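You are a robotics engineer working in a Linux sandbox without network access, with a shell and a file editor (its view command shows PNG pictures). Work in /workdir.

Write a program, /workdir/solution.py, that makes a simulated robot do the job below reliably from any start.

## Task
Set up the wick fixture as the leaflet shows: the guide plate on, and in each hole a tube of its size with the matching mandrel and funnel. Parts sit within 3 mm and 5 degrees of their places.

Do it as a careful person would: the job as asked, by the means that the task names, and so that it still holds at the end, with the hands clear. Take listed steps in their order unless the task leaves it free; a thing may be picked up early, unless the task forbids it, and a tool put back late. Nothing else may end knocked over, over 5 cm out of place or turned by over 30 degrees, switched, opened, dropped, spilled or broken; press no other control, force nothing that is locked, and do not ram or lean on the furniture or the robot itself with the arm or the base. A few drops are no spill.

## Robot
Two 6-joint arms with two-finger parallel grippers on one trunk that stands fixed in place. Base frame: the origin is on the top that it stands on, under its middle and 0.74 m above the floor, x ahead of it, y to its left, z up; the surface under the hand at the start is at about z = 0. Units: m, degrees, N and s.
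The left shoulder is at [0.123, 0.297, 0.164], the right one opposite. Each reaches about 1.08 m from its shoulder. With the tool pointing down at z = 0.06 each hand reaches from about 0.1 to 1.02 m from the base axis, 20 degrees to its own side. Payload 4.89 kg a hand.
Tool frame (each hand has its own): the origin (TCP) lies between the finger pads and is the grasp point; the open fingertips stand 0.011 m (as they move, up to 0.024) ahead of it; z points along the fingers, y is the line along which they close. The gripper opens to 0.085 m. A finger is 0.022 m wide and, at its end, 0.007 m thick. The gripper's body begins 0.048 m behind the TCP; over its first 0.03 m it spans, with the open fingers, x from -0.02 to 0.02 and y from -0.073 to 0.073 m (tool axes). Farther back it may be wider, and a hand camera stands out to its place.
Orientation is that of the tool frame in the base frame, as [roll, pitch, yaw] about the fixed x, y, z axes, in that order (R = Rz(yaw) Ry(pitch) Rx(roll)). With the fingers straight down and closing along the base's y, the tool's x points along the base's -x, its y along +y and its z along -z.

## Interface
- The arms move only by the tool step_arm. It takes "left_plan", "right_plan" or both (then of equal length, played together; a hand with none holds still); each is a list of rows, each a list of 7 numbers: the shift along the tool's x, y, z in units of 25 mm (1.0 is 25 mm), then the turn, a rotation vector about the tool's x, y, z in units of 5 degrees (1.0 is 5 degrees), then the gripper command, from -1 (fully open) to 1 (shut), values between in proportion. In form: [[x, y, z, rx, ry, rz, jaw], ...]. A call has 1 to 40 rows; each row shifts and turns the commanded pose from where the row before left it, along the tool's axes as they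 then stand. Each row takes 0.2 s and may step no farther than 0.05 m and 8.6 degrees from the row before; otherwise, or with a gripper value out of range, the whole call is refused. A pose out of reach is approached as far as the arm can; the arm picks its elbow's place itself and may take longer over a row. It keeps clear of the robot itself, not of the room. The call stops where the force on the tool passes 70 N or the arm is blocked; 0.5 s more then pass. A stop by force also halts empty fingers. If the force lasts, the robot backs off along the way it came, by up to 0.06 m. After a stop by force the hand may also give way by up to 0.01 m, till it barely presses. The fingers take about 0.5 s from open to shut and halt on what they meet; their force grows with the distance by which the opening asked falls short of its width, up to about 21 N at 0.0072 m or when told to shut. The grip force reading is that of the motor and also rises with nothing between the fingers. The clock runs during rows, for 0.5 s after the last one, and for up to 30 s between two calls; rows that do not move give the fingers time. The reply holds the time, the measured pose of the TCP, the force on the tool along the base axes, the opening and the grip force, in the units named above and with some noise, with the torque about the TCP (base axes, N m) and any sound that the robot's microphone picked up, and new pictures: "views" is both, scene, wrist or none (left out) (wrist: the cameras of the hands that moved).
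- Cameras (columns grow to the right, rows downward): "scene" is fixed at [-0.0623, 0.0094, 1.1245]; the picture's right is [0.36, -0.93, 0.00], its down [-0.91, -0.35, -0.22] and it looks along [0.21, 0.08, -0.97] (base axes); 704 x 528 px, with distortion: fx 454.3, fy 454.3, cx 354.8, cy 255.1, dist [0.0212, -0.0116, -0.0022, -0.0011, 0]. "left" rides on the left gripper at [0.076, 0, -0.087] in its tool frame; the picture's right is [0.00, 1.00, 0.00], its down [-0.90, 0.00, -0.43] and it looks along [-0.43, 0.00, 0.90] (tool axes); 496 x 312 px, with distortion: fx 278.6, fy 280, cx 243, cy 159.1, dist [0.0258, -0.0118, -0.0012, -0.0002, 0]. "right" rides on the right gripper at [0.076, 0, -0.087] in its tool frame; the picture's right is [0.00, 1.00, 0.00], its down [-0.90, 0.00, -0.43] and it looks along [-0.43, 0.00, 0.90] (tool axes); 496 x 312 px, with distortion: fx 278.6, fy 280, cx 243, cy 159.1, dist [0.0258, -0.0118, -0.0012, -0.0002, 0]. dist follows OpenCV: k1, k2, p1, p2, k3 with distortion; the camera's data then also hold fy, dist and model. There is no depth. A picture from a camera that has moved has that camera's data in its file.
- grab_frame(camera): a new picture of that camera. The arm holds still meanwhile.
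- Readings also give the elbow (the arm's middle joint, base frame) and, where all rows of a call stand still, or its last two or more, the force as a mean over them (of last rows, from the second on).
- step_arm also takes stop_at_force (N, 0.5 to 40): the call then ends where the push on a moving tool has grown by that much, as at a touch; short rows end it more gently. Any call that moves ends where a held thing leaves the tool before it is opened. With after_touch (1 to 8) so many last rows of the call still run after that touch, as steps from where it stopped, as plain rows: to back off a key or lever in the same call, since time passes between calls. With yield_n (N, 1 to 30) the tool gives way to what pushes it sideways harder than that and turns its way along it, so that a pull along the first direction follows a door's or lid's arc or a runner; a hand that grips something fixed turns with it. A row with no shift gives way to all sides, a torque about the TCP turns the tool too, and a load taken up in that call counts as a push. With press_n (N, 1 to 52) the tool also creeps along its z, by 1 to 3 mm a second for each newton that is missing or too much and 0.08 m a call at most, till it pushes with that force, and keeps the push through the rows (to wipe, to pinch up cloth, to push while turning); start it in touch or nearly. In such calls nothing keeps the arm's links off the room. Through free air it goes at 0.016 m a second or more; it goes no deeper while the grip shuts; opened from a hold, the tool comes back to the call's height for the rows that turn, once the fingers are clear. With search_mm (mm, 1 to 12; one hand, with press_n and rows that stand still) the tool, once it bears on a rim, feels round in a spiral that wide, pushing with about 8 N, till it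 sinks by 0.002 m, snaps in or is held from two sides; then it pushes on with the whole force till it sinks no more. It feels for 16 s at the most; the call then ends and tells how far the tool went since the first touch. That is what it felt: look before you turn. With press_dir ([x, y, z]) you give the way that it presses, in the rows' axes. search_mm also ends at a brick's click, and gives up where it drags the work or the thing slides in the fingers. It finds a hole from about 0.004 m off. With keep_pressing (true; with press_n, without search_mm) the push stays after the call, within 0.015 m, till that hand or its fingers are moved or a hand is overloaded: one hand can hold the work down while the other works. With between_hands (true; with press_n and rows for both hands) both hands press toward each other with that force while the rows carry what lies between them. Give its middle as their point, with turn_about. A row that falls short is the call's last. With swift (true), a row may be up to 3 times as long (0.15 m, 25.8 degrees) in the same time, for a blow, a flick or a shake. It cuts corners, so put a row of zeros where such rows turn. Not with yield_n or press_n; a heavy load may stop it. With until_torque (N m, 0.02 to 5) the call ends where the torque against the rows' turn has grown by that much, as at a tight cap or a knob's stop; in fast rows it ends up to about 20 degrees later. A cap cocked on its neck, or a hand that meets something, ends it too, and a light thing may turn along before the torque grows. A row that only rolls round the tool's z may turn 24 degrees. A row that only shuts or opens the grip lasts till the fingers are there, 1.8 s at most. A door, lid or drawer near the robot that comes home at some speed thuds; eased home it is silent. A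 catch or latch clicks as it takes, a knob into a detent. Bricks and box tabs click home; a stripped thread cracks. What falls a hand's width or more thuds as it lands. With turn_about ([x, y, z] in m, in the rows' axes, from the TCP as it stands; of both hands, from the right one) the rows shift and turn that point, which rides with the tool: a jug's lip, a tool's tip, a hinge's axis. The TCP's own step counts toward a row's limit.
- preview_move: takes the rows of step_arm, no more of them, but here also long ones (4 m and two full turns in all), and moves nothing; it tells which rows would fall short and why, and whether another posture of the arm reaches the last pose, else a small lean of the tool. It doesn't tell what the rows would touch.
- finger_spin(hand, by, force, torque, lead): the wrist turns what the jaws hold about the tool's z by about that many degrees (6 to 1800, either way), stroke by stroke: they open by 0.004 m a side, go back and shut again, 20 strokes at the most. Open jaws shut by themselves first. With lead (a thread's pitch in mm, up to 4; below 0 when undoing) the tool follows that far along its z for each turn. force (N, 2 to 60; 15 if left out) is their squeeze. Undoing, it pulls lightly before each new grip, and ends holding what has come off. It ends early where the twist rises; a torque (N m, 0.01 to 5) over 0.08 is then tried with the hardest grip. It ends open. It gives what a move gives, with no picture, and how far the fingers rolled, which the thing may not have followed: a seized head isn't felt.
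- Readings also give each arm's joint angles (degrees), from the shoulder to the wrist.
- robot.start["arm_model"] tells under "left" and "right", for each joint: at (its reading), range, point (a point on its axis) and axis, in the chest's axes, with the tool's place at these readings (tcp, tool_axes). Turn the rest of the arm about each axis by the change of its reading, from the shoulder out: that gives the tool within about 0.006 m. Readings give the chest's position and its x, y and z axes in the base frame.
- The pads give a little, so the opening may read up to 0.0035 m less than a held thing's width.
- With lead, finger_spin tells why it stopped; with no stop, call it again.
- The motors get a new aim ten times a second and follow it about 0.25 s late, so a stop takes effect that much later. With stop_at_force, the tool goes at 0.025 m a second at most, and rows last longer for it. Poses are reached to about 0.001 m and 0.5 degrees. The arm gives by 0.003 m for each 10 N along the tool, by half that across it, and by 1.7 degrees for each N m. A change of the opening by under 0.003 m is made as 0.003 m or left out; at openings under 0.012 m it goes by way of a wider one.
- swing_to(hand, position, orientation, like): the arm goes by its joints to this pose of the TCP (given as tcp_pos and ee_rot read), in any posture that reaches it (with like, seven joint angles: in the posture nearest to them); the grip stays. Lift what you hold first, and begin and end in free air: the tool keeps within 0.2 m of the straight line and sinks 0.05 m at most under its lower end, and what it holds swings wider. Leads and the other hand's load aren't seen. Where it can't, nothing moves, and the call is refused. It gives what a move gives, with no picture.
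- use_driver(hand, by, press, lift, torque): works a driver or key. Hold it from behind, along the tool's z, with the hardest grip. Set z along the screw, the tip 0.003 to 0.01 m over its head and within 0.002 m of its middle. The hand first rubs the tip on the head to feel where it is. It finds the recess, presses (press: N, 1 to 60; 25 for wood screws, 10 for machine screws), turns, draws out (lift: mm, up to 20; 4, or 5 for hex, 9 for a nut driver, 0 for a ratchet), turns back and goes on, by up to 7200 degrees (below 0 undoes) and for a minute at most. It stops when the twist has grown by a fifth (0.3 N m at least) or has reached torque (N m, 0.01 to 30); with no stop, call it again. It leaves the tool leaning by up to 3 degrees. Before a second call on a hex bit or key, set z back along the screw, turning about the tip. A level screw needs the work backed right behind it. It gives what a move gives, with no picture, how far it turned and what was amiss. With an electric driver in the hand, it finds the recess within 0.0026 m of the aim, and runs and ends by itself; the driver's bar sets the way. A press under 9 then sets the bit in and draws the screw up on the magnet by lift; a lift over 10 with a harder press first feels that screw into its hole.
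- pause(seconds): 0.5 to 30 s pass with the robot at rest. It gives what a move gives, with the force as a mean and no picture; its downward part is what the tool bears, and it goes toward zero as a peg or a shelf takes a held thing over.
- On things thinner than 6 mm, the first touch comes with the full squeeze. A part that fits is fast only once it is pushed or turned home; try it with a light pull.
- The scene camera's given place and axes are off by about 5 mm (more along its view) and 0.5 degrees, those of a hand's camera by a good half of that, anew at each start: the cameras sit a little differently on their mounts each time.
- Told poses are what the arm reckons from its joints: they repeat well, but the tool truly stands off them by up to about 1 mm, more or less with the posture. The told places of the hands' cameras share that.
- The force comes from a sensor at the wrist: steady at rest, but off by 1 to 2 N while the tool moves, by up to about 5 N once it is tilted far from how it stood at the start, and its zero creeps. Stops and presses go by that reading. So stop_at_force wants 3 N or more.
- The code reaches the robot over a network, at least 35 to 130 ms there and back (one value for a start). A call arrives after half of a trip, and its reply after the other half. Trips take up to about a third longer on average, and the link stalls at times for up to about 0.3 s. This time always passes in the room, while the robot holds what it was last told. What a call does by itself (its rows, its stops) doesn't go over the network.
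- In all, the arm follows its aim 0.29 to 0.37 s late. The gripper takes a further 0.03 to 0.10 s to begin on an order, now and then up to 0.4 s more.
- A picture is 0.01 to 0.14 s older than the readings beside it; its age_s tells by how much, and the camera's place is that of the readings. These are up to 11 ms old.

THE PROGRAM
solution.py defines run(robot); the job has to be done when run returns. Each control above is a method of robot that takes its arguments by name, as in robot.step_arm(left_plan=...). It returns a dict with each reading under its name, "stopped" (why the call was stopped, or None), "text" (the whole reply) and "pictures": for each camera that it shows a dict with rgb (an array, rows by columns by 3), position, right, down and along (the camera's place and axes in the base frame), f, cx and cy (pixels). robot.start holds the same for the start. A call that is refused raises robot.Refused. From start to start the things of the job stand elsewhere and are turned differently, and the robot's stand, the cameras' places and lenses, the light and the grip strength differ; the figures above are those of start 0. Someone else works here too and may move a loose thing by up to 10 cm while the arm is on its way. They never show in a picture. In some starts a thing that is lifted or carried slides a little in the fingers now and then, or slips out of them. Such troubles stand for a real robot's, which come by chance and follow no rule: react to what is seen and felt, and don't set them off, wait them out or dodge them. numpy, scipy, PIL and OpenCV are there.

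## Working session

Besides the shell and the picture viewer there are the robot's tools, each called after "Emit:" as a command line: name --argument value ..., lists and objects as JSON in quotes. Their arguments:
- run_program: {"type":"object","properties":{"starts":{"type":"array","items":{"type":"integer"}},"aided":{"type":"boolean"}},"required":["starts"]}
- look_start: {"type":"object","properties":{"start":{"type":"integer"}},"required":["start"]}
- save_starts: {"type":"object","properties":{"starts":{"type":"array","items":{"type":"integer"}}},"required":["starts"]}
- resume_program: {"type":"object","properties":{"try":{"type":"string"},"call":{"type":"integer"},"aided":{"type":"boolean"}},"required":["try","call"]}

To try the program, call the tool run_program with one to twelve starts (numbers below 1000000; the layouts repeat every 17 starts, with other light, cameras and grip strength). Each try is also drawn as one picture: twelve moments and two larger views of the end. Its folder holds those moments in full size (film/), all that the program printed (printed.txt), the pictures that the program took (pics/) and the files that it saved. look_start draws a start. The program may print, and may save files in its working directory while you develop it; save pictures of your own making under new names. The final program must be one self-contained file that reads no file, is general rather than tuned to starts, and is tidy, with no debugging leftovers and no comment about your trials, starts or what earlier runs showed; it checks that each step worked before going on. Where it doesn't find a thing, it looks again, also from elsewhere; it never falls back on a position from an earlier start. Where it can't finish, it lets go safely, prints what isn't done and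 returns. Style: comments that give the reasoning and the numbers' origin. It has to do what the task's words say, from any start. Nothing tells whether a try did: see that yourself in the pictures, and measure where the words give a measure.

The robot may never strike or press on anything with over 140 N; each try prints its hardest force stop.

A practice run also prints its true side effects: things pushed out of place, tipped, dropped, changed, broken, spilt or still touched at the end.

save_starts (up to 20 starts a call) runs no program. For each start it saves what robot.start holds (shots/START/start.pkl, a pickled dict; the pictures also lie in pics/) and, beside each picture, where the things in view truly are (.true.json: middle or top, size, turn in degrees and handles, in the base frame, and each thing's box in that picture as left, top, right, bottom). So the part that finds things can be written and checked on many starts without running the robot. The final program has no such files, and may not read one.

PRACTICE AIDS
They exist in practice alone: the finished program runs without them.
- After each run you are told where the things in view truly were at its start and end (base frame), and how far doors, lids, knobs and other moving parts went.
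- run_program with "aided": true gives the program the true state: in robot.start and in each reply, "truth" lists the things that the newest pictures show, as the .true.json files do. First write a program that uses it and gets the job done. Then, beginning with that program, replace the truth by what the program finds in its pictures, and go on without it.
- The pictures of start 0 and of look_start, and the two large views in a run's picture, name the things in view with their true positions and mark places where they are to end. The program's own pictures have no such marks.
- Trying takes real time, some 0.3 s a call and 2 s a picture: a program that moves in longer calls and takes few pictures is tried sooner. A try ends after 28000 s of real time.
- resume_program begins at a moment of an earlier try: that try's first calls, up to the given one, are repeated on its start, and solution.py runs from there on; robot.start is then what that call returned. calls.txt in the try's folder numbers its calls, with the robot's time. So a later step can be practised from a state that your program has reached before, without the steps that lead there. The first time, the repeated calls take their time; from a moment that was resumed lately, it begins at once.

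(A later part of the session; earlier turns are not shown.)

Emit:
run_program --starts '[112,113,114,115,116,117,118,119,120,121,122,123]'

```text
start 112: the program ran to its end; ended at 1736 s after 1295 calls; force stops 0; side effects: none; picture: runs/048_start112/film.png
truly, at the start (base frame, m): guide plate middle [0.333, 0.568, 0.005], turned -177.0 degrees; wide copper tube middle [0.4, 0.423, 0.06], turned -90.0 degrees; thick mandrel middle [0.4, -0.092, 0.068], turned -90.0 degrees; wide funnel middle [0.085, -0.038, 0.016], turned -29.0 degrees; narrow copper tube middle [0.4, 0.467, 0.06], turned -90.0 degrees; thin mandrel middle [0.4, -0.184, 0.068], turned -90.0 degrees; narrow funnel middle [0.418, 0.037, 0.016], turned 112.0 degrees; narrow copper tube middle [0.4, 0.332, 0.06], turned -90.0 degrees; thin mandrel middle [0.401, -0.228, 0.068], turned -90.0 degrees; narrow funnel middle [0.556, -0.138, 0.016], turned 37.0 degrees; wide copper tube middle [0.4, 0.378, 0.06], turned -90.0 degrees; thick mandrel middle [0.4, -0.137, 0.068], turned -90.0 degrees; wide funnel middle [0.221, 0.187, 0.016], turned 86.0 degrees; wick leaflet middle [0.579, 0.107, 0.133], turned -90.0 degrees
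truly, at the end (base frame, m): guide plate middle [0.347, 0.396, 0.043], turned -175.0 degrees; wide copper tube middle [0.401, 0.425, 0.06], turned -105.0 degrees; thick mandrel middle [0.4, -0.092, 0.068], turned -90.0 degrees; wide funnel middle [0.085, -0.038, 0.016], turned -29.0 degrees; narrow copper tube middle [0.4, 0.467, 0.06], turned -90.0 degrees; thin mandrel middle [0.4, -0.184, 0.068], turned -90.0 degrees; narrow funnel middle [0.418, 0.037, 0.016], turned 112.0 degrees; narrow copper tube middle [0.4, 0.332, 0.06], turned -90.0 degrees; thin mandrel middle [0.401, -0.228, 0.068], turned -90.0 degrees; narrow funnel middle [0.556, -0.138, 0.016], turned 37.0 degrees; wide copper tube middle [0.398, 0.375, 0.06], turned -75.0 degrees; thick mandrel middle [0.4, -0.137, 0.068], turned -90.0 degrees; wide funnel middle [0.221, 0.187, 0.016], turned 86.0 degrees
plate: stopped in row 11 (left hand): the held thing left the tool; the commanded pose is now the measured one
plate: the plate is not to be found
plate: the plate is not to be found
plate: the plate is not to be found
plate: the plate is not to be found
plate: the plate is not to be found
plate: the plate is not to be found
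plate: the plate is not to be found
plate: the plate is not to be found
plate: the plate is not to be found
Not in place: tube, tube, tube, tube, mandrel, mandrel, mandrel, mandrel, plate, wide funnel, wide funnel, narrow funnel, narrow funnel

start 113: the program ran to its end; ended at 611 s after 447 calls; force stops 0; side effects: none; picture: runs/048_start113/film.png
truly, at the start (base frame, m): guide plate middle [0.111, 0.217, 0.005], turned 155.0 degrees; wide copper tube middle [0.35, 0.372, 0.06], turned -90.0 degrees; thick mandrel middle [0.35, -0.143, 0.068], turned -90.0 degrees; wide funnel middle [0.059, -0.067, 0.016], turned -110.0 degrees; narrow copper tube middle [0.35, 0.417, 0.06], turned -90.0 degrees; thin mandrel middle [0.35, -0.234, 0.068], turned -90.0 degrees; narrow copper tube middle [0.35, 0.282, 0.06], turned -90.0 degrees; thin mandrel middle [0.351, -0.278, 0.068], turned -90.0 degrees; narrow funnel middle [0.316, -0.371, 0.016], turned 6.0 degrees; wide copper tube middle [0.35, 0.327, 0.06], turned -90.0 degrees; thick mandrel middle [0.35, -0.188, 0.068], turned -90.0 degrees; wide funnel middle [0.358, -0.062, 0.016], turned -165.0 degrees; wick leaflet middle [0.528, 0.071, 0.133], turned -92.0 degrees
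truly, at the end (base frame, m): guide plate middle [0.29, 0.07, 0.067], turned 90.0 degrees; wide copper tube middle [0.291, 0.138, 0.063], turned -135.0 degrees; thick mandrel middle [0.291, 0.137, 0.083], turned -90.0 degrees; wide funnel middle [0.29, 0.002, 0.124], turned -80.0 degrees; narrow copper tube middle [0.29, 0.093, 0.063], turned -135.0 degrees; thin mandrel middle [0.291, 0.094, 0.083], turned -120.0 degrees; narrow funnel middle [0.291, 0.093, 0.124], turned 60.0 degrees; narrow copper tube middle [0.29, 0.048, 0.063], turned -135.0 degrees; thin mandrel middle [0.29, 0.049, 0.083], turned -120.0 degrees; narrow funnel middle [0.29, 0.048, 0.124], turned -62.0 degrees; wide copper tube middle [0.29, 0.002, 0.063], turned -90.0 degrees; thick mandrel middle [0.29, 0.002, 0.083], turned -120.0 degrees; wide funnel middle [0.29, 0.138, 0.124], turned 151.0 degrees
The fixture is set up.

start 114: the program ran to its end; ended at 703 s after 452 calls; force stops 0; side effects: none; picture: runs/048_start114/film.png
truly, at the start (base frame, m): guide plate middle [0.13, 0.183, 0.005], turned -124.0 degrees; wide copper tube middle [0.35, 0.223, 0.06], turned -90.0 degrees; thick mandrel middle [0.35, -0.292, 0.068], turned -90.0 degrees; wide funnel middle [0.167, -0.167, 0.016], turned 126.0 degrees; narrow copper tube middle [0.35, 0.267, 0.06], turned -90.0 degrees; thin mandrel middle [0.35, -0.384, 0.068], turned -90.0 degrees; narrow funnel middle [0.234, -0.12, 0.016], turned 82.0 degrees; narrow copper tube middle [0.35, 0.132, 0.06], turned -90.0 degrees; thin mandrel middle [0.351, -0.428, 0.068], turned -90.0 degrees; narrow funnel middle [0.371, -0.207, 0.016], turned 164.0 degrees; wide copper tube middle [0.35, 0.178, 0.06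], turned -90.0 degrees; thick mandrel middle [0.35, -0.337, 0.068], turned -90.0 degrees; wide funnel middle [0.158, -0.038, 0.016], turned -138.0 degrees; wick leaflet middle [0.544, -0.08, 0.133], turned -90.0 degrees
truly, at the end (base frame, m): guide plate middle [0.29, -0.08, 0.067], turned -90.0 degrees; wide copper tube middle [0.29, -0.013, 0.063], turned -45.0 degrees; thick mandrel middle [0.291, -0.012, 0.083], turned -83.0 degrees; wide funnel middle [0.29, -0.147, 0.124], turned 171.0 degrees; narrow copper tube middle [0.29, -0.057, 0.063], turned -135.0 degrees; thin mandrel middle [0.29, -0.057, 0.083], turned -60.0 degrees; narrow funnel middle [0.291, -0.057, 0.124], turned 141.0 degrees; narrow copper tube middle [0.291, -0.103, 0.063], turned -135.0 degrees; thin mandrel middle [0.291, -0.103, 0.083], turned -60.0 degrees; narrow funnel middle [0.291, -0.103, 0.124], turned -137.0 degrees; wide copper tube middle [0.29, -0.147, 0.063], turned -90.0 degrees; thick mandrel middle [0.29, -0.147, 0.082], turned -60.0 degrees; wide funnel middle [0.29, -0.012, 0.124], turned -98.0 degrees
The fixture is set up.

start 115: the program ran to its end; ended at 679 s after 497 calls; force stops 0; side effects: none; picture: runs/048_start115/film.png
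truly, at the start (base frame, m): guide plate middle [0.193, 0.368, 0.005], turned -72.0 degrees; wide copper tube middle [0.4, 0.372, 0.06], turned -90.0 degrees; thick mandrel middle [0.4, -0.143, 0.068], turned -90.0 degrees; wide funnel middle [0.291, -0.171, 0.016], turned 137.0 degrees; narrow copper tube middle [0.4, 0.417, 0.06], turned -90.0 degrees; thin mandrel middle [0.4, -0.234, 0.068], turned -90.0 degrees; narrow funnel middle [0.304, -0.282, 0.016], turned 140.0 degrees; narrow copper tube middle [0.4, 0.282, 0.06], turned -90.0 degrees; thin mandrel middle [0.401, -0.279, 0.068], turned -90.0 degrees; narrow funnel middle [0.228, -0.098, 0.016], turned 175.0 degrees; wide copper tube middle [0.4, 0.327, 0.06], turned -90.0 degrees; thick mandrel middle [0.4, -0.188, 0.068], turned -90.0 degrees; wide funnel middle [0.267, 0.056, 0.016], turned 45.0 degrees; wick leaflet middle [0.57, 0.052, 0.133], turned -84.0 degrees
truly, at the end (base frame, m): guide plate middle [0.34, 0.07, 0.067], turned -90.0 degrees; wide copper tube middle [0.34, 0.138, 0.063], turned -135.0 degrees; thick mandrel middle [0.34, 0.138, 0.083], turned -90.0 degrees; wide funnel middle [0.339, 0.003, 0.124], turned -175.0 degrees; narrow copper tube middle [0.34, 0.092, 0.063], turned -45.0 degrees; thin mandrel middle [0.34, 0.092, 0.083], turned -90.0 degrees; narrow funnel middle [0.341, 0.092, 0.124], turned -159.0 degrees; narrow copper tube middle [0.34, 0.047, 0.063], turned -135.0 degrees; thin mandrel middle [0.339, 0.047, 0.083], turned -89.0 degrees; narrow funnel middle [0.34, 0.047, 0.124], turned -124.0 degrees; wide copper tube middle [0.34, 0.003, 0.063], turned 0.0 degrees; thick mandrel middle [0.339, 0.003, 0.083], turned -90.0 degrees; wide funnel middle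 [0.34, 0.138, 0.124], turned 83.0 degrees
wide funnel: the wide funnel has moved
The fixture is set up.

start 116: the program ran to its end; ended at 773 s after 506 calls; force stops 0; side effects: none; picture: runs/048_start116/film.png
truly, at the start (base frame, m): guide plate middle [0.198, 0.422, 0.005], turned -122.0 degrees; wide copper tube middle [0.35, 0.372, 0.06], turned -90.0 degrees; thick mandrel middle [0.35, -0.143, 0.068], turned -90.0 degrees; wide funnel middle [0.272, -0.162, 0.016], turned 19.0 degrees; narrow copper tube middle [0.35, 0.417, 0.06], turned -90.0 degrees; thin mandrel middle [0.35, -0.234, 0.068], turned -90.0 degrees; narrow funnel middle [0.128, -0.263, 0.016], turned 169.0 degrees; narrow copper tube middle [0.35, 0.282, 0.06], turned -90.0 degrees; thin mandrel middle [0.351, -0.278, 0.068], turned -90.0 degrees; narrow funnel middle [0.19, -0.231, 0.016], turned -153.0 degrees; wide copper tube middle [0.35, 0.327, 0.06], turned -90.0 degrees; thick mandrel middle [0.35, -0.188, 0.068], turned -90.0 degrees; wide funnel middle [0.137, 0.087, 0.016], turned 119.0 degrees; wick leaflet middle [0.54, 0.017, 0.133], turned -90.0 degrees
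truly, at the end (base frame, m): guide plate middle [0.29, 0.07, 0.067], turned 90.0 degrees; wide copper tube middle [0.29, 0.138, 0.063], turned -135.0 degrees; thick mandrel middle [0.29, 0.138, 0.082], turned -90.0 degrees; wide funnel middle [0.29, 0.003, 0.124], turned 64.0 degrees; narrow copper tube middle [0.29, 0.092, 0.063], turned -44.0 degrees; thin mandrel middle [0.29, 0.091, 0.083], turned -51.0 degrees; narrow funnel middle [0.29, 0.047, 0.124], turned 168.0 degrees; narrow copper tube middle [0.29, 0.047, 0.063], turned -135.0 degrees; thin mandrel middle [0.289, 0.046, 0.083], turned -59.0 degrees; narrow funnel middle [0.29, 0.092, 0.124], turned -84.0 degrees; wide copper tube middle [0.29, 0.003, 0.063], turned -89.0 degrees; thick mandrel middle [0.289, 0.003, 0.082], turned -112.0 degrees; wide funnel middle [0.29, 0.138, 0.124], turned 154.0 degrees
wide mandrel: the wide mandrel has slipped out
The fixture is set up.

start 117: the program ran to its end; ended at 681 s after 468 calls; force stops 0; side effects: none; picture: runs/048_start117/film.png
truly, at the start (base frame, m): guide plate middle [0.154, 0.123, 0.005], turned 127.0 degrees; wide copper tube middle [0.35, 0.272, 0.06], turned -90.0 degrees; thick mandrel middle [0.35, -0.243, 0.068], turned -90.0 degrees; wide funnel middle [0.405, -0.13, 0.016], turned 103.0 degrees; narrow copper tube middle [0.35, 0.317, 0.06], turned -90.0 degrees; thin mandrel middle [0.35, -0.334, 0.068], turned -90.0 degrees; narrow funnel middle [0.353, -0.453, 0.016], turned -115.0 degrees; narrow copper tube middle [0.35, 0.182, 0.06], turned -90.0 degrees; thin mandrel middle [0.351, -0.378, 0.068], turned -90.0 degrees; narrow funnel middle [0.279, -0.247, 0.016], turned 145.0 degrees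; wide copper tube middle [0.35, 0.227, 0.06], turned -90.0 degrees; thick mandrel middle [0.35, -0.288, 0.068], turned -90.0 degrees; wide funnel middle [0.153, -0.105, 0.016], turned 61.0 degrees; wick leaflet middle [0.541, -0.039, 0.133], turned -89.0 degrees
truly, at the end (base frame, m): guide plate middle [0.29, -0.03, 0.067], turned -90.0 degrees; wide copper tube middle [0.29, 0.038, 0.063], turned -45.0 degrees; thick mandrel middle [0.29, 0.038, 0.082], turned -90.0 degrees; wide funnel middle [0.29, 0.038, 0.124], turned 133.0 degrees; narrow copper tube middle [0.29, -0.008, 0.063], turned -135.0 degrees; thin mandrel middle [0.29, -0.009, 0.083], turned -90.0 degrees; narrow funnel middle [0.29, -0.053, 0.124], turned -53.0 degrees; narrow copper tube middle [0.29, -0.053, 0.063], turned -134.0 degrees; thin mandrel middle [0.29, -0.053, 0.083], turned -100.0 degrees; narrow funnel middle [0.29, -0.008, 0.124], turned -156.0 degrees; wide copper tube middle [0.29, -0.097, 0.063], turned -90.0 degrees; thick mandrel middle [0.29, -0.097, 0.082], turned -105.0 degrees; wide funnel middle [0.29, -0.097, 0.124], turned 106.0 degrees
narrow tube: the narrow tube does not look home
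The fixture is set up.

start 118: the program ran to its end; ended at 681 s after 469 calls; force stops 0; side effects: none; picture: runs/048_start118/film.png
truly, at the start (base frame, m): guide plate middle [0.072, 0.177, 0.005], turned 168.0 degrees; wide copper tube middle [0.35, 0.322, 0.06], turned -90.0 degrees; thick mandrel middle [0.35, -0.193, 0.068], turned -90.0 degrees; wide funnel middle [0.363, -0.054, 0.016], turned -49.0 degrees; narrow copper tube middle [0.35, 0.367, 0.06], turned -90.0 degrees; thin mandrel middle [0.35, -0.284, 0.068], turned -90.0 degrees; narrow funnel middle [0.191, 0.065, 0.016], turned -173.0 degrees; narrow copper tube middle [0.35, 0.232, 0.06], turned -90.0 degrees; thin mandrel middle [0.351, -0.328, 0.068], turned -90.0 degrees; narrow funnel middle [0.281, -0.317, 0.016], turned -80.0 degrees; wide copper tube middle [0.35, 0.277, 0.06], turned -90.0 degrees; thick mandrel middle [0.35, -0.238, 0.068], turned -90.0 degrees; wide funnel middle [0.114, 0.008, 0.016], turned 85.0 degrees; wick leaflet middle [0.52, 0.084, 0.133], turned -94.0 degrees
truly, at the end (base frame, m): guide plate middle [0.29, 0.02, 0.067], turned 90.0 degrees; wide copper tube middle [0.29, 0.087, 0.063], turned -45.0 degrees; thick mandrel middle [0.289, 0.087, 0.082], turned -90.0 degrees; wide funnel middle [0.29, 0.088, 0.124], turned -140.0 degrees; narrow copper tube middle [0.29, 0.043, 0.063], turned -134.0 degrees; thin mandrel middle [0.29, 0.043, 0.083], turned -59.0 degrees; narrow funnel middle [0.29, -0.003, 0.124], turned 119.0 degrees; narrow copper tube middle [0.29, -0.003, 0.063], turned -136.0 degrees; thin mandrel middle [0.289, -0.003, 0.083], turned -60.0 degrees; narrow funnel middle [0.29, 0.043, 0.124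], turned -15.0 degrees; wide copper tube middle [0.29, -0.047, 0.063], turned -91.0 degrees; thick mandrel middle [0.29, -0.047, 0.082], turned -61.0 degrees; wide funnel middle [0.29, -0.047, 0.124], turned 39.0 degrees
The fixture is set up.

start 119: the program ran to its end; ended at 640 s after 460 calls; force stops 0; side effects: none; picture: runs/048_start119/film.png
truly, at the start (base frame, m): guide plate middle [0.229, 0.441, 0.005], turned 104.0 degrees; wide copper tube middle [0.4, 0.472, 0.06], turned -90.0 degrees; thick mandrel middle [0.4, -0.043, 0.068], turned -90.0 degrees; wide funnel middle [0.26, 0.162, 0.016], turned 50.0 degrees; narrow copper tube middle [0.4, 0.517, 0.06], turned -90.0 degrees; thin mandrel middle [0.4, -0.134, 0.068], turned -90.0 degrees; narrow funnel middle [0.247, 0.22, 0.016], turned 139.0 degrees; narrow copper tube middle [0.4, 0.382, 0.06], turned -90.0 degrees; thin mandrel middle [0.401, -0.179, 0.068], turned -90.0 degrees; narrow funnel middle [0.091, -0.213, 0.016], turned 26.0 degrees; wide copper tube middle [0.4, 0.427, 0.06], turned -90.0 degrees; thick mandrel middle [0.4, -0.088, 0.068], turned -90.0 degrees; wide funnel middle [0.326, -0.076, 0.016], turned 112.0 degrees; wick leaflet middle [0.567, 0.169, 0.133], turned -83.0 degrees
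truly, at the end (base frame, m): guide plate middle [0.34, 0.17, 0.067], turned 90.0 degrees; thick mandrel middle [0.34, 0.238, 0.082], turned -90.0 degrees; wide funnel middle [0.34, 0.102, 0.124], turned 5.0 degrees; narrow copper tube middle [0.34, 0.192, 0.063], turned -135.0 degrees; thin mandrel middle [0.34, 0.192, 0.083], turned -61.0 degrees; narrow funnel middle [0.341, 0.192, 0.124], turned 83.0 degrees; narrow copper tube middle [0.34, 0.148, 0.063], turned -135.0 degrees; thin mandrel middle [0.34, 0.148, 0.083], turned -60.0 degrees; narrow funnel middle [0.34, 0.148, 0.124], turned 131.0 degrees; thick mandrel middle [0.34, 0.102, 0.082], turned -60.0 degrees; wide funnel middle [0.34, 0.238, 0.124], turned 62.0 degrees; wick leaflet middle [0.567, 0.169, 0.133], turned -83.0 degrees
The fixture is set up.

start 120: the program ran to its end; ended at 622 s after 439 calls; force stops 0; side effects: none; picture: runs/048_start120/film.png
truly, at the start (base frame, m): guide plate middle [0.172, 0.247, 0.005], turned 133.0 degrees; wide copper tube middle [0.4, 0.273, 0.06], turned -90.0 degrees; thick mandrel middle [0.4, -0.242, 0.068], turned -90.0 degrees; narrow copper tube middle [0.4, 0.317, 0.06], turned -90.0 degrees; thin mandrel middle [0.4, -0.334, 0.068], turned -90.0 degrees; narrow funnel middle [0.204, -0.263, 0.016], turned -136.0 degrees; narrow copper tube middle [0.4, 0.182, 0.06], turned -90.0 degrees; thin mandrel middle [0.401, -0.378, 0.068], turned -90.0 degrees; narrow funnel middle [0.321, -0.408, 0.016], turned 20.0 degrees; wide copper tube middle [0.4, 0.228, 0.06], turned -90.0 degrees; thick mandrel middle [0.4, -0.287, 0.068], turned -90.0 degrees; wide funnel middle [0.579, -0.28, 0.016], turned -96.0 degrees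; wick leaflet middle [0.573, 0.029, 0.133], turned -86.0 degrees
truly, at the end (base frame, m): guide plate middle [0.34, -0.03, 0.067], turned -90.0 degrees; wide copper tube middle [0.34, 0.037, 0.063], turned -45.0 degrees; thick mandrel middle [0.34, 0.037, 0.083], turned -90.0 degrees; wide funnel middle [0.341, 0.038, 0.124], turned 91.0 degrees; narrow copper tube middle [0.34, -0.008, 0.063], turned -135.0 degrees; thin mandrel middle [0.34, -0.009, 0.083], turned -61.0 degrees; narrow funnel middle [0.34, -0.008, 0.124], turned -83.0 degrees; narrow copper tube middle [0.34, -0.053, 0.063], turned -135.0 degrees; thin mandrel middle [0.341, -0.053, 0.083], turned -60.0 degrees; narrow funnel middle [0.34, -0.053, 0.124], turned 80.0 degrees; wide copper tube middle [0.34, -0.098, 0.063], turned -90.0 degrees; thick mandrel middle [0.34, -0.097, 0.083], turned -120.0 degrees; wide funnel middle [0.34, -0.097, 0.124], turned -52.0 degrees
The fixture is set up.

start 121: the program ran to its end; ended at 752 s after 493 calls; force stops 0; side effects: none; picture: runs/048_start121/film.png
truly, at the start (base frame, m): guide plate middle [0.084, 0.185, 0.005], turned 77.0 degrees; wide copper tube middle [0.3, 0.323, 0.06], turned -90.0 degrees; thick mandrel middle [0.3, -0.192, 0.068], turned -90.0 degrees; narrow copper tube middle [0.3, 0.367, 0.06], turned -90.0 degrees; thin mandrel middle [0.3, -0.284, 0.068], turned -90.0 degrees; narrow funnel middle [0.07, -0.048, 0.016], turned 49.0 degrees; narrow copper tube middle [0.3, 0.232, 0.06], turned -90.0 degrees; thin mandrel middle [0.301, -0.328, 0.068], turned -90.0 degrees; narrow funnel middle [0.441, -0.255, 0.016], turned 2.0 degrees; wide copper tube middle [0.3, 0.278, 0.06],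 turned -90.0 degrees; thick mandrel middle [0.3, -0.237, 0.068], turned -90.0 degrees; wide funnel middle [0.362, 0.09, 0.016], turned -138.0 degrees; wick leaflet middle [0.494, 0.02, 0.133], turned -90.0 degrees; starter kit leaflet middle [0.801, -0.5, 0.133], turned 90.0 degrees
truly, at the end (base frame, m): guide plate middle [0.24, 0.02, 0.067], turned -90.0 degrees; wide copper tube middle [0.24, 0.088, 0.063], turned -135.0 degrees; thick mandrel middle [0.24, 0.088, 0.083], turned -90.0 degrees; wide funnel middle [0.241, -0.048, 0.124], turned -19.0 degrees; narrow copper tube middle [0.24, 0.042, 0.063], turned -45.0 degrees; thin mandrel middle [0.241, 0.042, 0.083], turned -75.0 degrees; narrow funnel middle [0.24, -0.002, 0.124], turned -132.0 degrees; narrow copper tube middle [0.24, -0.003, 0.063], turned -135.0 degrees; thin mandrel middle [0.24, -0.002, 0.083], turned -104.0 degrees; narrow funnel middle [0.241, 0.042, 0.124], turned 24.0 degrees; wide copper tube middle [0.24, -0.048, 0.063], turned -179.0 degrees; thick mandrel middle [0.241, -0.048, 0.082], turned -89.0 degrees; wide funnel middle [0.24, 0.088, 0.124], turned 170.0 degrees
narrow mandrel: the narrow mandrel has slipped out
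The fixture is set up.

start 122: the program ran to its end; ended at 654 s after 453 calls; force stops 0; side effects: none; picture: runs/048_start122/film.png
truly, at the start (base frame, m): guide plate middle [0.053, 0.216, 0.005], turned 62.0 degrees; wide copper tube middle [0.35, 0.222, 0.06], turned -90.0 degrees; thick mandrel middle [0.35, -0.293, 0.068], turned -90.0 degrees; wide funnel middle [0.382, -0.162, 0.016], turned -44.0 degrees; narrow copper tube middle [0.35, 0.267, 0.06], turned -90.0 degrees; thin mandrel middle [0.35, -0.384, 0.068], turned -90.0 degrees; narrow funnel middle [0.097, -0.295, 0.016], turned -16.0 degrees; narrow copper tube middle [0.35, 0.132, 0.06], turned -90.0 degrees; thin mandrel middle [0.351, -0.428, 0.068], turned -90.0 degrees; narrow funnel middle [0.04, -0.181, 0.016], turned -19.0 degrees; wide copper tube middle [0.35, 0.177, 0.06], turned -90.0 degrees; thick mandrel middle [0.35, -0.338, 0.068], turned -90.0 degrees; wide funnel middle [0.159, -0.06, 0.016], turned 175.0 degrees; wick leaflet middle [0.533, 0.01, 0.133], turned -90.0 degrees
truly, at the end (base frame, m): guide plate middle [0.29, -0.08, 0.067], turned 90.0 degrees; wide copper tube middle [0.29, -0.012, 0.063], turned -45.0 degrees; thick mandrel middle [0.291, -0.013, 0.083], turned -90.0 degrees; wide funnel middle [0.29, -0.012, 0.124], turned -28.0 degrees; narrow copper tube middle [0.29, -0.058, 0.063], turned -135.0 degrees; thin mandrel middle [0.29, -0.057, 0.083], turned -120.0 degrees; narrow funnel middle [0.29, -0.103, 0.124], turned -137.0 degrees; narrow copper tube middle [0.29, -0.103, 0.063], turned -135.0 degrees; thin mandrel middle [0.29, -0.103, 0.083], turned -120.0 degrees; narrow funnel middle [0.29, -0.058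, 0.124], turned 41.0 degrees; wide copper tube middle [0.29, -0.148, 0.063], turned -90.0 degrees; thick mandrel middle [0.29, -0.147, 0.083], turned -120.0 degrees; wide funnel middle [0.29, -0.147, 0.124], turned -139.0 degrees
The fixture is set up.

start 123: the program ran to its end; ended at 738 s after 468 calls; force stops 0; side effects: none; picture: runs/048_start123/film.png
truly, at the start (base frame, m): guide plate middle [0.209, 0.321, 0.005], turned -83.0 degrees; wide copper tube middle [0.35, 0.372, 0.06], turned -90.0 degrees; thick mandrel middle [0.35, -0.143, 0.068], turned -90.0 degrees; wide funnel middle [0.264, -0.258, 0.016], turned -156.0 degrees; narrow copper tube middle [0.35, 0.417, 0.06], turned -90.0 degrees; thin mandrel middle [0.35, -0.234, 0.068], turned -90.0 degrees; narrow funnel middle [0.103, 0.117, 0.016], turned 60.0 degrees; narrow copper tube middle [0.35, 0.282, 0.06], turned -90.0 degrees; thin mandrel middle [0.351, -0.278, 0.068], turned -90.0 degrees; narrow funnel middle [0.31, -0.362, 0.016], turned 70.0 degrees; wide copper tube middle [0.35, 0.327, 0.06], turned -90.0 degrees; thick mandrel middle [0.35, -0.188, 0.068], turned -90.0 degrees; wide funnel middle [0.215, 0.013, 0.016], turned 120.0 degrees; wick leaflet middle [0.518, 0.079, 0.133], turned -95.0 degrees; starter kit leaflet middle [0.851, -0.45, 0.133], turned 90.0 degrees
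truly, at the end (base frame, m): guide plate middle [0.29, 0.07, 0.067], turned -90.0 degrees; wide copper tube middle [0.29, 0.138, 0.063], turned -135.0 degrees; thick mandrel middle [0.29, 0.137, 0.082], turned -90.0 degrees; wide funnel middle [0.29, 0.003, 0.124], turned -111.0 degrees; narrow copper tube middle [0.29, 0.093, 0.063], turned -135.0 degrees; thin mandrel middle [0.29, 0.093, 0.083], turned -60.0 degrees; narrow funnel middle [0.29, 0.048, 0.124], turned 121.0 degrees; narrow copper tube middle [0.29, 0.048, 0.063], turned -135.0 degrees; thin mandrel middle [0.29, 0.049, 0.083], turned -120.0 degrees; narrow funnel middle [0.29, 0.093, 0.124], turned 131.0 degrees; wide copper tube middle [0.29, 0.003, 0.063], turned -180.0 degrees; thick mandrel middle [0.29, 0.003, 0.083], turned -60.0 degrees; wide funnel middle [0.29, 0.137, 0.124], turned 45.0 degrees
The fixture is set up.
```

```bash
cd /workdir && md5sum solution.py tmp/final_048.py && wc -l solution.py dev/p*.py && ls runs/048_start112 && ls runs/048_start112/film | head -20
```

```text
c29a28538551a5622c8092ac6d164017  solution.py
c29a28538551a5622c8092ac6d164017  tmp/final_048.py
  2018 solution.py
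   287 dev/p1_model.py
   340 dev/p2_vision.py
   192 dev/p3_hand.py
   206 dev/p4_search.py
   331 dev/p5_place.py
   221 dev/p6_sight.py
   465 dev/p7_job.py
  4060 total
calls.txt
film
film.png
pics
printed.txt
solution.py
00_0s.png
01_50s.png
02_104s.png
03_149s.png
04_250s.png
05_400s.png
06_622s.png
07_813s.png
08_1004s.png
09_1174s.png
10_1451s.png
11_1736s.png
```

View /workdir/runs/048_start112/film.png

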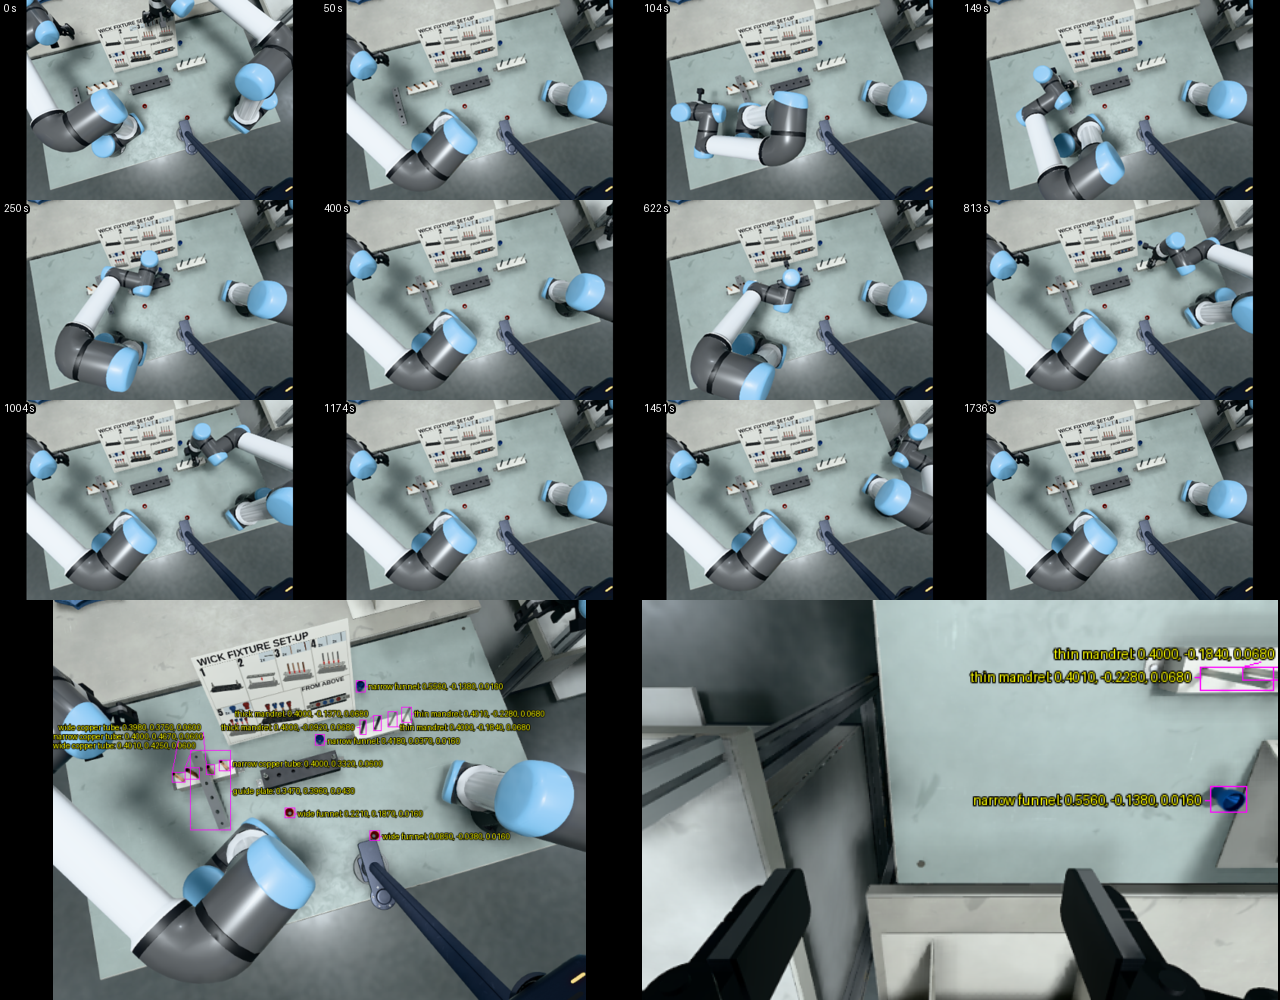

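```bash
cd /workdir && cat dev/p1_model.py
```

```text
"""Set up the wick fixture in the leaflet's order: guide plate, tubes, mandrels, funnels.

Everything is found with the hand cameras: a survey from above gives rough places, and a
model of each thing's edges is then fitted to close pictures, on the table, in the hand and in
its seat.  Lengths are in metres, angles in degrees, frames are 4 x 4 matrices in the base frame.
"""
import copy
import itertools
from contextlib import contextmanager, suppress
from dataclasses import dataclass, field, replace

import cv2
import numpy as np
from scipy import fft, ndimage
from scipy.spatial.transform import Rotation

MM = 1e-3
UP = np.array([0.0, 0.0, 1.0])


class Setback(Exception):
    """A step did not work; it may be tried again after a new look."""


class NoWay(Setback):
    """An arm cannot get to a pose, and has not moved."""


# ---------------------------------------------------------------------------------- frames

def frame(position=(0, 0, 0), yaw=0.0, pitch=0.0, roll=0.0):
    matrix = np.eye(4)
    matrix[:3, :3] = Rotation.from_euler("xyz", [roll, pitch, yaw], degrees=True).as_matrix()
    matrix[:3, 3] = position
    return matrix


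def nudge(step):
    """The frame of a small step: three shifts, then a rotation vector in degrees."""
    matrix = np.eye(4)
    matrix[:3, :3] = Rotation.from_rotvec(step[3:6], degrees=True).as_matrix()
    matrix[:3, 3] = step[:3]
    return matrix


def shifted(pose, shift):
    moved = pose.copy()
    moved[:3, 3] += shift
    return moved


def turned_about(pose, pivot, turn):
    """A pose turned about a point by a rotation vector in the base frame."""
    return nudge(np.r_[pivot, turn]) @ shifted(pose, -np.asarray(pivot))


def apply(pose, points):
    return np.asarray(points, float) @ pose[:3, :3].T + pose[:3, 3]


def unit(vectors):
    return vectors / np.maximum(np.linalg.norm(vectors, axis=-1, keepdims=True), 1e-12)


def heading(vector):
    return float(np.degrees(np.arctan2(vector[1], vector[0])))


def wrap(angle):
    return (angle + 180.0) % 360.0 - 180.0


def along_axis(origin, axis):
    """A frame at origin whose z is axis, reached from upright by the shortest turn."""
    axis = unit(np.asarray(axis, float))
    slope = np.degrees(np.arccos(np.clip(axis[2], -1, 1)))
    return frame(origin, heading(axis), slope) @ frame(yaw=-heading(axis))


def lean(pose):
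    """The angle between a frame's z and the vertical."""
    return float(np.degrees(np.arccos(np.clip(pose[2, 2], -1, 1))))


inverse = np.linalg.inv
FINGERS_DOWN = frame(pitch=180.0)


def tool(position, yaw, pitch=0.0):
    """A tool pose whose jaws close level.

    At yaw 0 the camera is on the robot's side and looks ahead.  A positive pitch raises the
    camera over the fingers, a negative one lowers it beside them.
    """
    return frame(position, yaw, pitch) @ FINGERS_DOWN


def tools(coordinates):
    """Tool poses for rows of x, y, z, yaw, pitch, roll."""
    poses = np.tile(np.eye(4), (len(coordinates), 1, 1))
    poses[:, :3, :3] = Rotation.from_euler("xyz", coordinates[:, :2:-1], degrees=True).as_matrix()
    poses[:, :3, 3] = coordinates[:, :3]
    return poses @ FINGERS_DOWN


def tool_angles(pose):
    """Yaw, pitch and roll of a tool pose, as tool() counts them."""
    return Rotation.from_matrix((pose @ FINGERS_DOWN)[:3, :3]).as_euler("xyz", degrees=True)[::-1]


# ------------------------------------------------------------------------------- the parts
# Sizes are the parts' own, triangulated from hand-camera pictures.  Bars have their x along
# their length and their origin in the middle of the top face.

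SEATS = (-0.0675, -0.0225, 0.0225, 0.0675)      # 45 mm pitch, in the block and in both racks
SEAT_IS_WIDE = (True, False, False, True)       # the leaflet's and the block's 12, 10, 10, 12 mm
POSTS = (-0.105, 0.105)
BLOCK_SIZE = (0.240, 0.060, 0.030)
PLATE_SIZE = (0.240, 0.036, 0.010)
RACK_SIZE = (0.180, 0.044, 0.040)
PLATE_TOP = 0.072                               # plate lying on the posts' shoulders
PIN_TOP = 0.086
RACK_FLOOR = 0.005
SHEET_WIDTH, SHEET_HEIGHT, SHEET_LEAN, STAND_DEPTH = 0.420, 0.297, 29.0, 0.195


# ---------------------------------------------------------------------- solids and clearance

@dataclass
class Solid:
    """A box whose upright edges are rounded by radius; with no length and width, a cylinder."""
    pose: np.ndarray
    half: tuple
    radius: float = 0.0


def bar_solid(pose, size):
    return Solid(pose @ frame((0, 0, -size[2] / 2)), tuple(np.array(size) / 2))


def cylinder(start, end, radius):
    start, end = np.asarray(start, float), np.asarray(end, float)
    return Solid(along_axis((start + end) / 2, end - start),
                 (0.0, 0.0, np.linalg.norm(end - start) / 2), radius)


def gap_to_solids(centres, radii, solids):
    """For each pose (first axis), the least gap between its balls and the solids."""
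    gap = np.ones(len(centres))
    for solid in solids:
        local = np.abs((centres - solid.pose[:3, 3]) @ solid.pose[:3, :3]) - solid.half
        side = np.hypot(np.maximum(local[..., 0], 0), np.maximum(local[..., 1], 0)) - solid.radius
        distance = np.hypot(np.maximum(side, 0), np.maximum(local[..., 2], 0))
        gap = np.minimum(gap, (distance - radii).min(axis=1))
    return gap


def gap_to_links(centres, radii, start, end, radius):
    """The same for one capsule that moves with the pose."""
    span = (end - start)[:, None]
    offset = centres - start[:, None]
    share = np.clip((offset * span).sum(-1) / (span * span).sum(-1), 0, 1)
    return (np.linalg.norm(offset - share[..., None] * span, axis=-1) - radii).min(axis=1) - radius


# The mast between the arms: foot, bracket and pole, as large as preview_move takes them.
MAST = [cylinder((0, 0, 0), (0, 0, 0.042), 0.051),
        cylinder((0, 0, 0), (0, 0, 0.090), 0.036),
        Solid(frame((-0.010, 0, 0.093)), (0.089, 0.036, 0.013)),
        cylinder((0.002, 0, 0.10), (-0.038, 0, 0.26), 0.017),
        cylinder((-0.038, 0, 0.26), (-0.192, 0, 0.90), 0.045)]


PAD = 0.011     # half the width of a pad; its last 22 mm are what grips


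def fingertip(opening):
    """How far the fingertips stand ahead of the TCP: 11 mm when open, 24 mm when shut."""
    return 0.024 - 0.013 * (max(opening - 0.010, 0.0) / 0.075) ** 2.3


def hand_balls(opening):
    """Rows of x, y, z, radius in the tool frame that fill the fingers, gripper and camera."""
    tip, half = fingertip(opening), opening / 2
    balls = []
    for side in (-1, 1):
        balls += [(x, side * (half + 0.004), tip - back, 0.0045)
                  for x in (-0.007, 0.0, 0.007) for back in (0.0045, 0.012)]
        balls += [(x, side * (half + 0.008), tip - 0.023, 0.008) for x in (-0.004, 0.004)]
        balls += [(0, side * (half + 0.011), tip - 0.038, 0.013),
                  (0, side * (half + 0.015), tip - 0.055, 0.017),
                  (0, side * (0.038 + 0.35 * half), -0.060, 0.023),
                  (0, side * 0.045, -0.082, 0.023)]
    balls += [(0, 0, -0.070, 0.025), (0, 0, -0.100, 0.042), (0.050, 0, -0.112, 0.018),
              (0.083, -0.006, -0.103, 0.018), (0.083, 0.006, -0.103, 0.018)]
    # Opposite the camera a box stands out to 53 mm, as the other hand's camera shows it.
    balls += [(-0.042, y, z, 0.014) for y in (-0.007, 0.007) for z in (-0.090, -0.105)]
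    return np.array(balls)


class Arm:
    """Where an arm's links are for given tool poses, elbow up as it stands at the start.

    The lengths are the distances between the joint axes in robot.start["arm_model"].
    """
    SHOULDER_HEIGHT, UPPER, FORE, WRIST, REACH_BACK = 0.164, 0.425, 0.392, 0.100, 0.242
    UPPER_ASIDE, FORE_ASIDE, TOOL_ASIDE, BASE_RADIUS = 0.138, 0.007, 0.134, 0.075

    def __init__(self, base):
        self.base = np.array([base[0], base[1], 0.0])
        self.inward = np.sign(base[1])          # the two arms mirror each other

    def bearing(self, points):
        offset = np.atleast_2d(points)[:, :2] - self.base[:2]
        aside = np.clip(self.TOOL_ASIDE / np.linalg.norm(offset, axis=1), -1, 1)
        return np.arctan2(offset[:, 1], offset[:, 0]) + self.inward * np.arcsin(aside)

    def links(self, poses):
        """Capsules (start, end, radius) by name, and whether each pose is within the joints' range."""
        pointing = poses[:, :3, 2]
        wrist = poses[:, :3, 3] - self.REACH_BACK * pointing
        bearing = self.bearing(wrist)
        ahead = np.stack([np.cos(bearing), np.sin(bearing), 0 * bearing], axis=1)
        aside = self.inward * np.cross(ahead, UP)
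        wrist_axis = self.inward * unit(np.cross(aside, pointing))
        fore_end = wrist - self.WRIST * wrist_axis - self.TOOL_ASIDE * aside
        shoulder = self.base + self.SHOULDER_HEIGHT * UP + 0 * ahead
        out, up = ((fore_end - shoulder) * ahead).sum(1), (fore_end - shoulder)[:, 2]
        bend = np.arccos(np.clip((out ** 2 + up ** 2 - self.UPPER ** 2 - self.FORE ** 2)
                                 / (2 * self.UPPER * self.FORE), -1, 1))
        raise_ = np.arctan2(out, up) - np.arctan2(self.FORE * np.sin(bend),
                                                  self.UPPER + self.FORE * np.cos(bend))
        elbow = shoulder + self.UPPER * (np.sin(raise_)[:, None] * ahead + np.cos(raise_)[:, None] * UP)
        # Limits: a few degrees inside the joints' ranges, and away from the straight elbow
        # and the straight wrist, where small tool moves need large joint moves.
        roll_cosine = -(poses[:, :3, 0] * wrist_axis).sum(1)
        within = ((np.linalg.norm((wrist - self.base)[:, :2], axis=1) > self.TOOL_ASIDE + 0.02)
                  & (bend > np.radians(15)) & (bend < np.radians(161))
                  & (raise_ > np.radians(-90)) & (np.abs(bearing) < np.radians(150))
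                  & (np.abs((aside * pointing).sum(1)) < 0.91)
                  & (roll_cosine > np.cos(np.radians(170))))
        return {"base": (self.base + 0 * ahead, self.base + 0.183 * UP + 0 * ahead, self.BASE_RADIUS),
                "shoulder": (shoulder, shoulder + 0.158 * aside, 0.062),
                "upper": (shoulder + self.UPPER_ASIDE * aside, elbow + self.UPPER_ASIDE * aside, 0.055),
                "elbow": (elbow, elbow + 0.147 * aside, 0.060),
                "fore": (elbow + self.FORE_ASIDE * aside, fore_end + self.FORE_ASIDE * aside, 0.045),
                "wrist 1": (fore_end - 0.013 * aside, fore_end + 0.127 * aside, 0.048),
                "wrist 2": (wrist - 0.110 * wrist_axis, wrist + 0.010 * wrist_axis, 0.043),
                "wrist 3": (wrist - 0.020 * pointing, wrist + 0.130 * pointing, 0.043)}, within

    def solids(self, pose, opening, margin=0.035):
        """The arm as an obstacle for the other one."""
        links, _ = self.links(pose[None])
        solids = []
        for start, end, radius in links.values():
            cap = radius * unit(end[0] - start[0])
            solids.append(cylinder(start[0] - cap, end[0] + cap, radius + margin))
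        return solids + [Solid(pose @ frame((0.035, 0, -0.050)), (0.070, 0.035 + opening / 2, 0.075))]

    def gaps(self, poses, opening, room, robot, load=None):
        """For each pose, the gap to the room and the gap to the robot itself.

        load holds the balls of a held thing in the tool frame.  Out of reach counts as no gap.
        """
        links, within = self.links(poses)

        def balls_of(names):
            counts = [12 if name in ("upper", "fore") else 5 for name in names]
            centres = [np.linspace(links[name][0], links[name][1], count, axis=1)
                       for name, count in zip(names, counts)]
            return np.concatenate(centres, axis=1), np.repeat([links[name][2] for name in names], counts)

        carried = hand_balls(opening) if load is None else np.vstack([hand_balls(opening), load])
        centres = carried[:, :3] @ poses[:, :3, :3].transpose(0, 2, 1) + poses[:, None, :3, 3]
        wrist_centres, wrist_radii = balls_of(["wrist 1", "wrist 2", "wrist 3"])
        end = np.concatenate([centres, wrist_centres], axis=1), np.r_[carried[:, 3], wrist_radii]
        arm_centres, arm_radii = balls_of(["shoulder", "upper", "elbow", "fore"])
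        whole = np.concatenate([end[0], arm_centres], axis=1), np.r_[end[1], arm_radii]
        # The fingertips may go down to the table; the rest of the hand has to stay off it.
        above_table = (end[0][..., 2] - end[1] + np.where(end[1] < 0.01, 0.012, 0)).min(axis=1)
        room_gap = np.minimum(gap_to_solids(*whole, room), above_table)
        # The radii of these three include the margin that the robot keeps from itself.
        robot_gap = np.min([gap_to_links(*end, *links["base"][:2], 0.090),
                            gap_to_links(*end, *links["shoulder"][:2], 0.068),
                            gap_to_links(*end, *links["upper"][:2], 0.086),
                            gap_to_solids(*whole, robot)], axis=0)
        return room_gap, np.where(within, robot_gap, -1.0)
```

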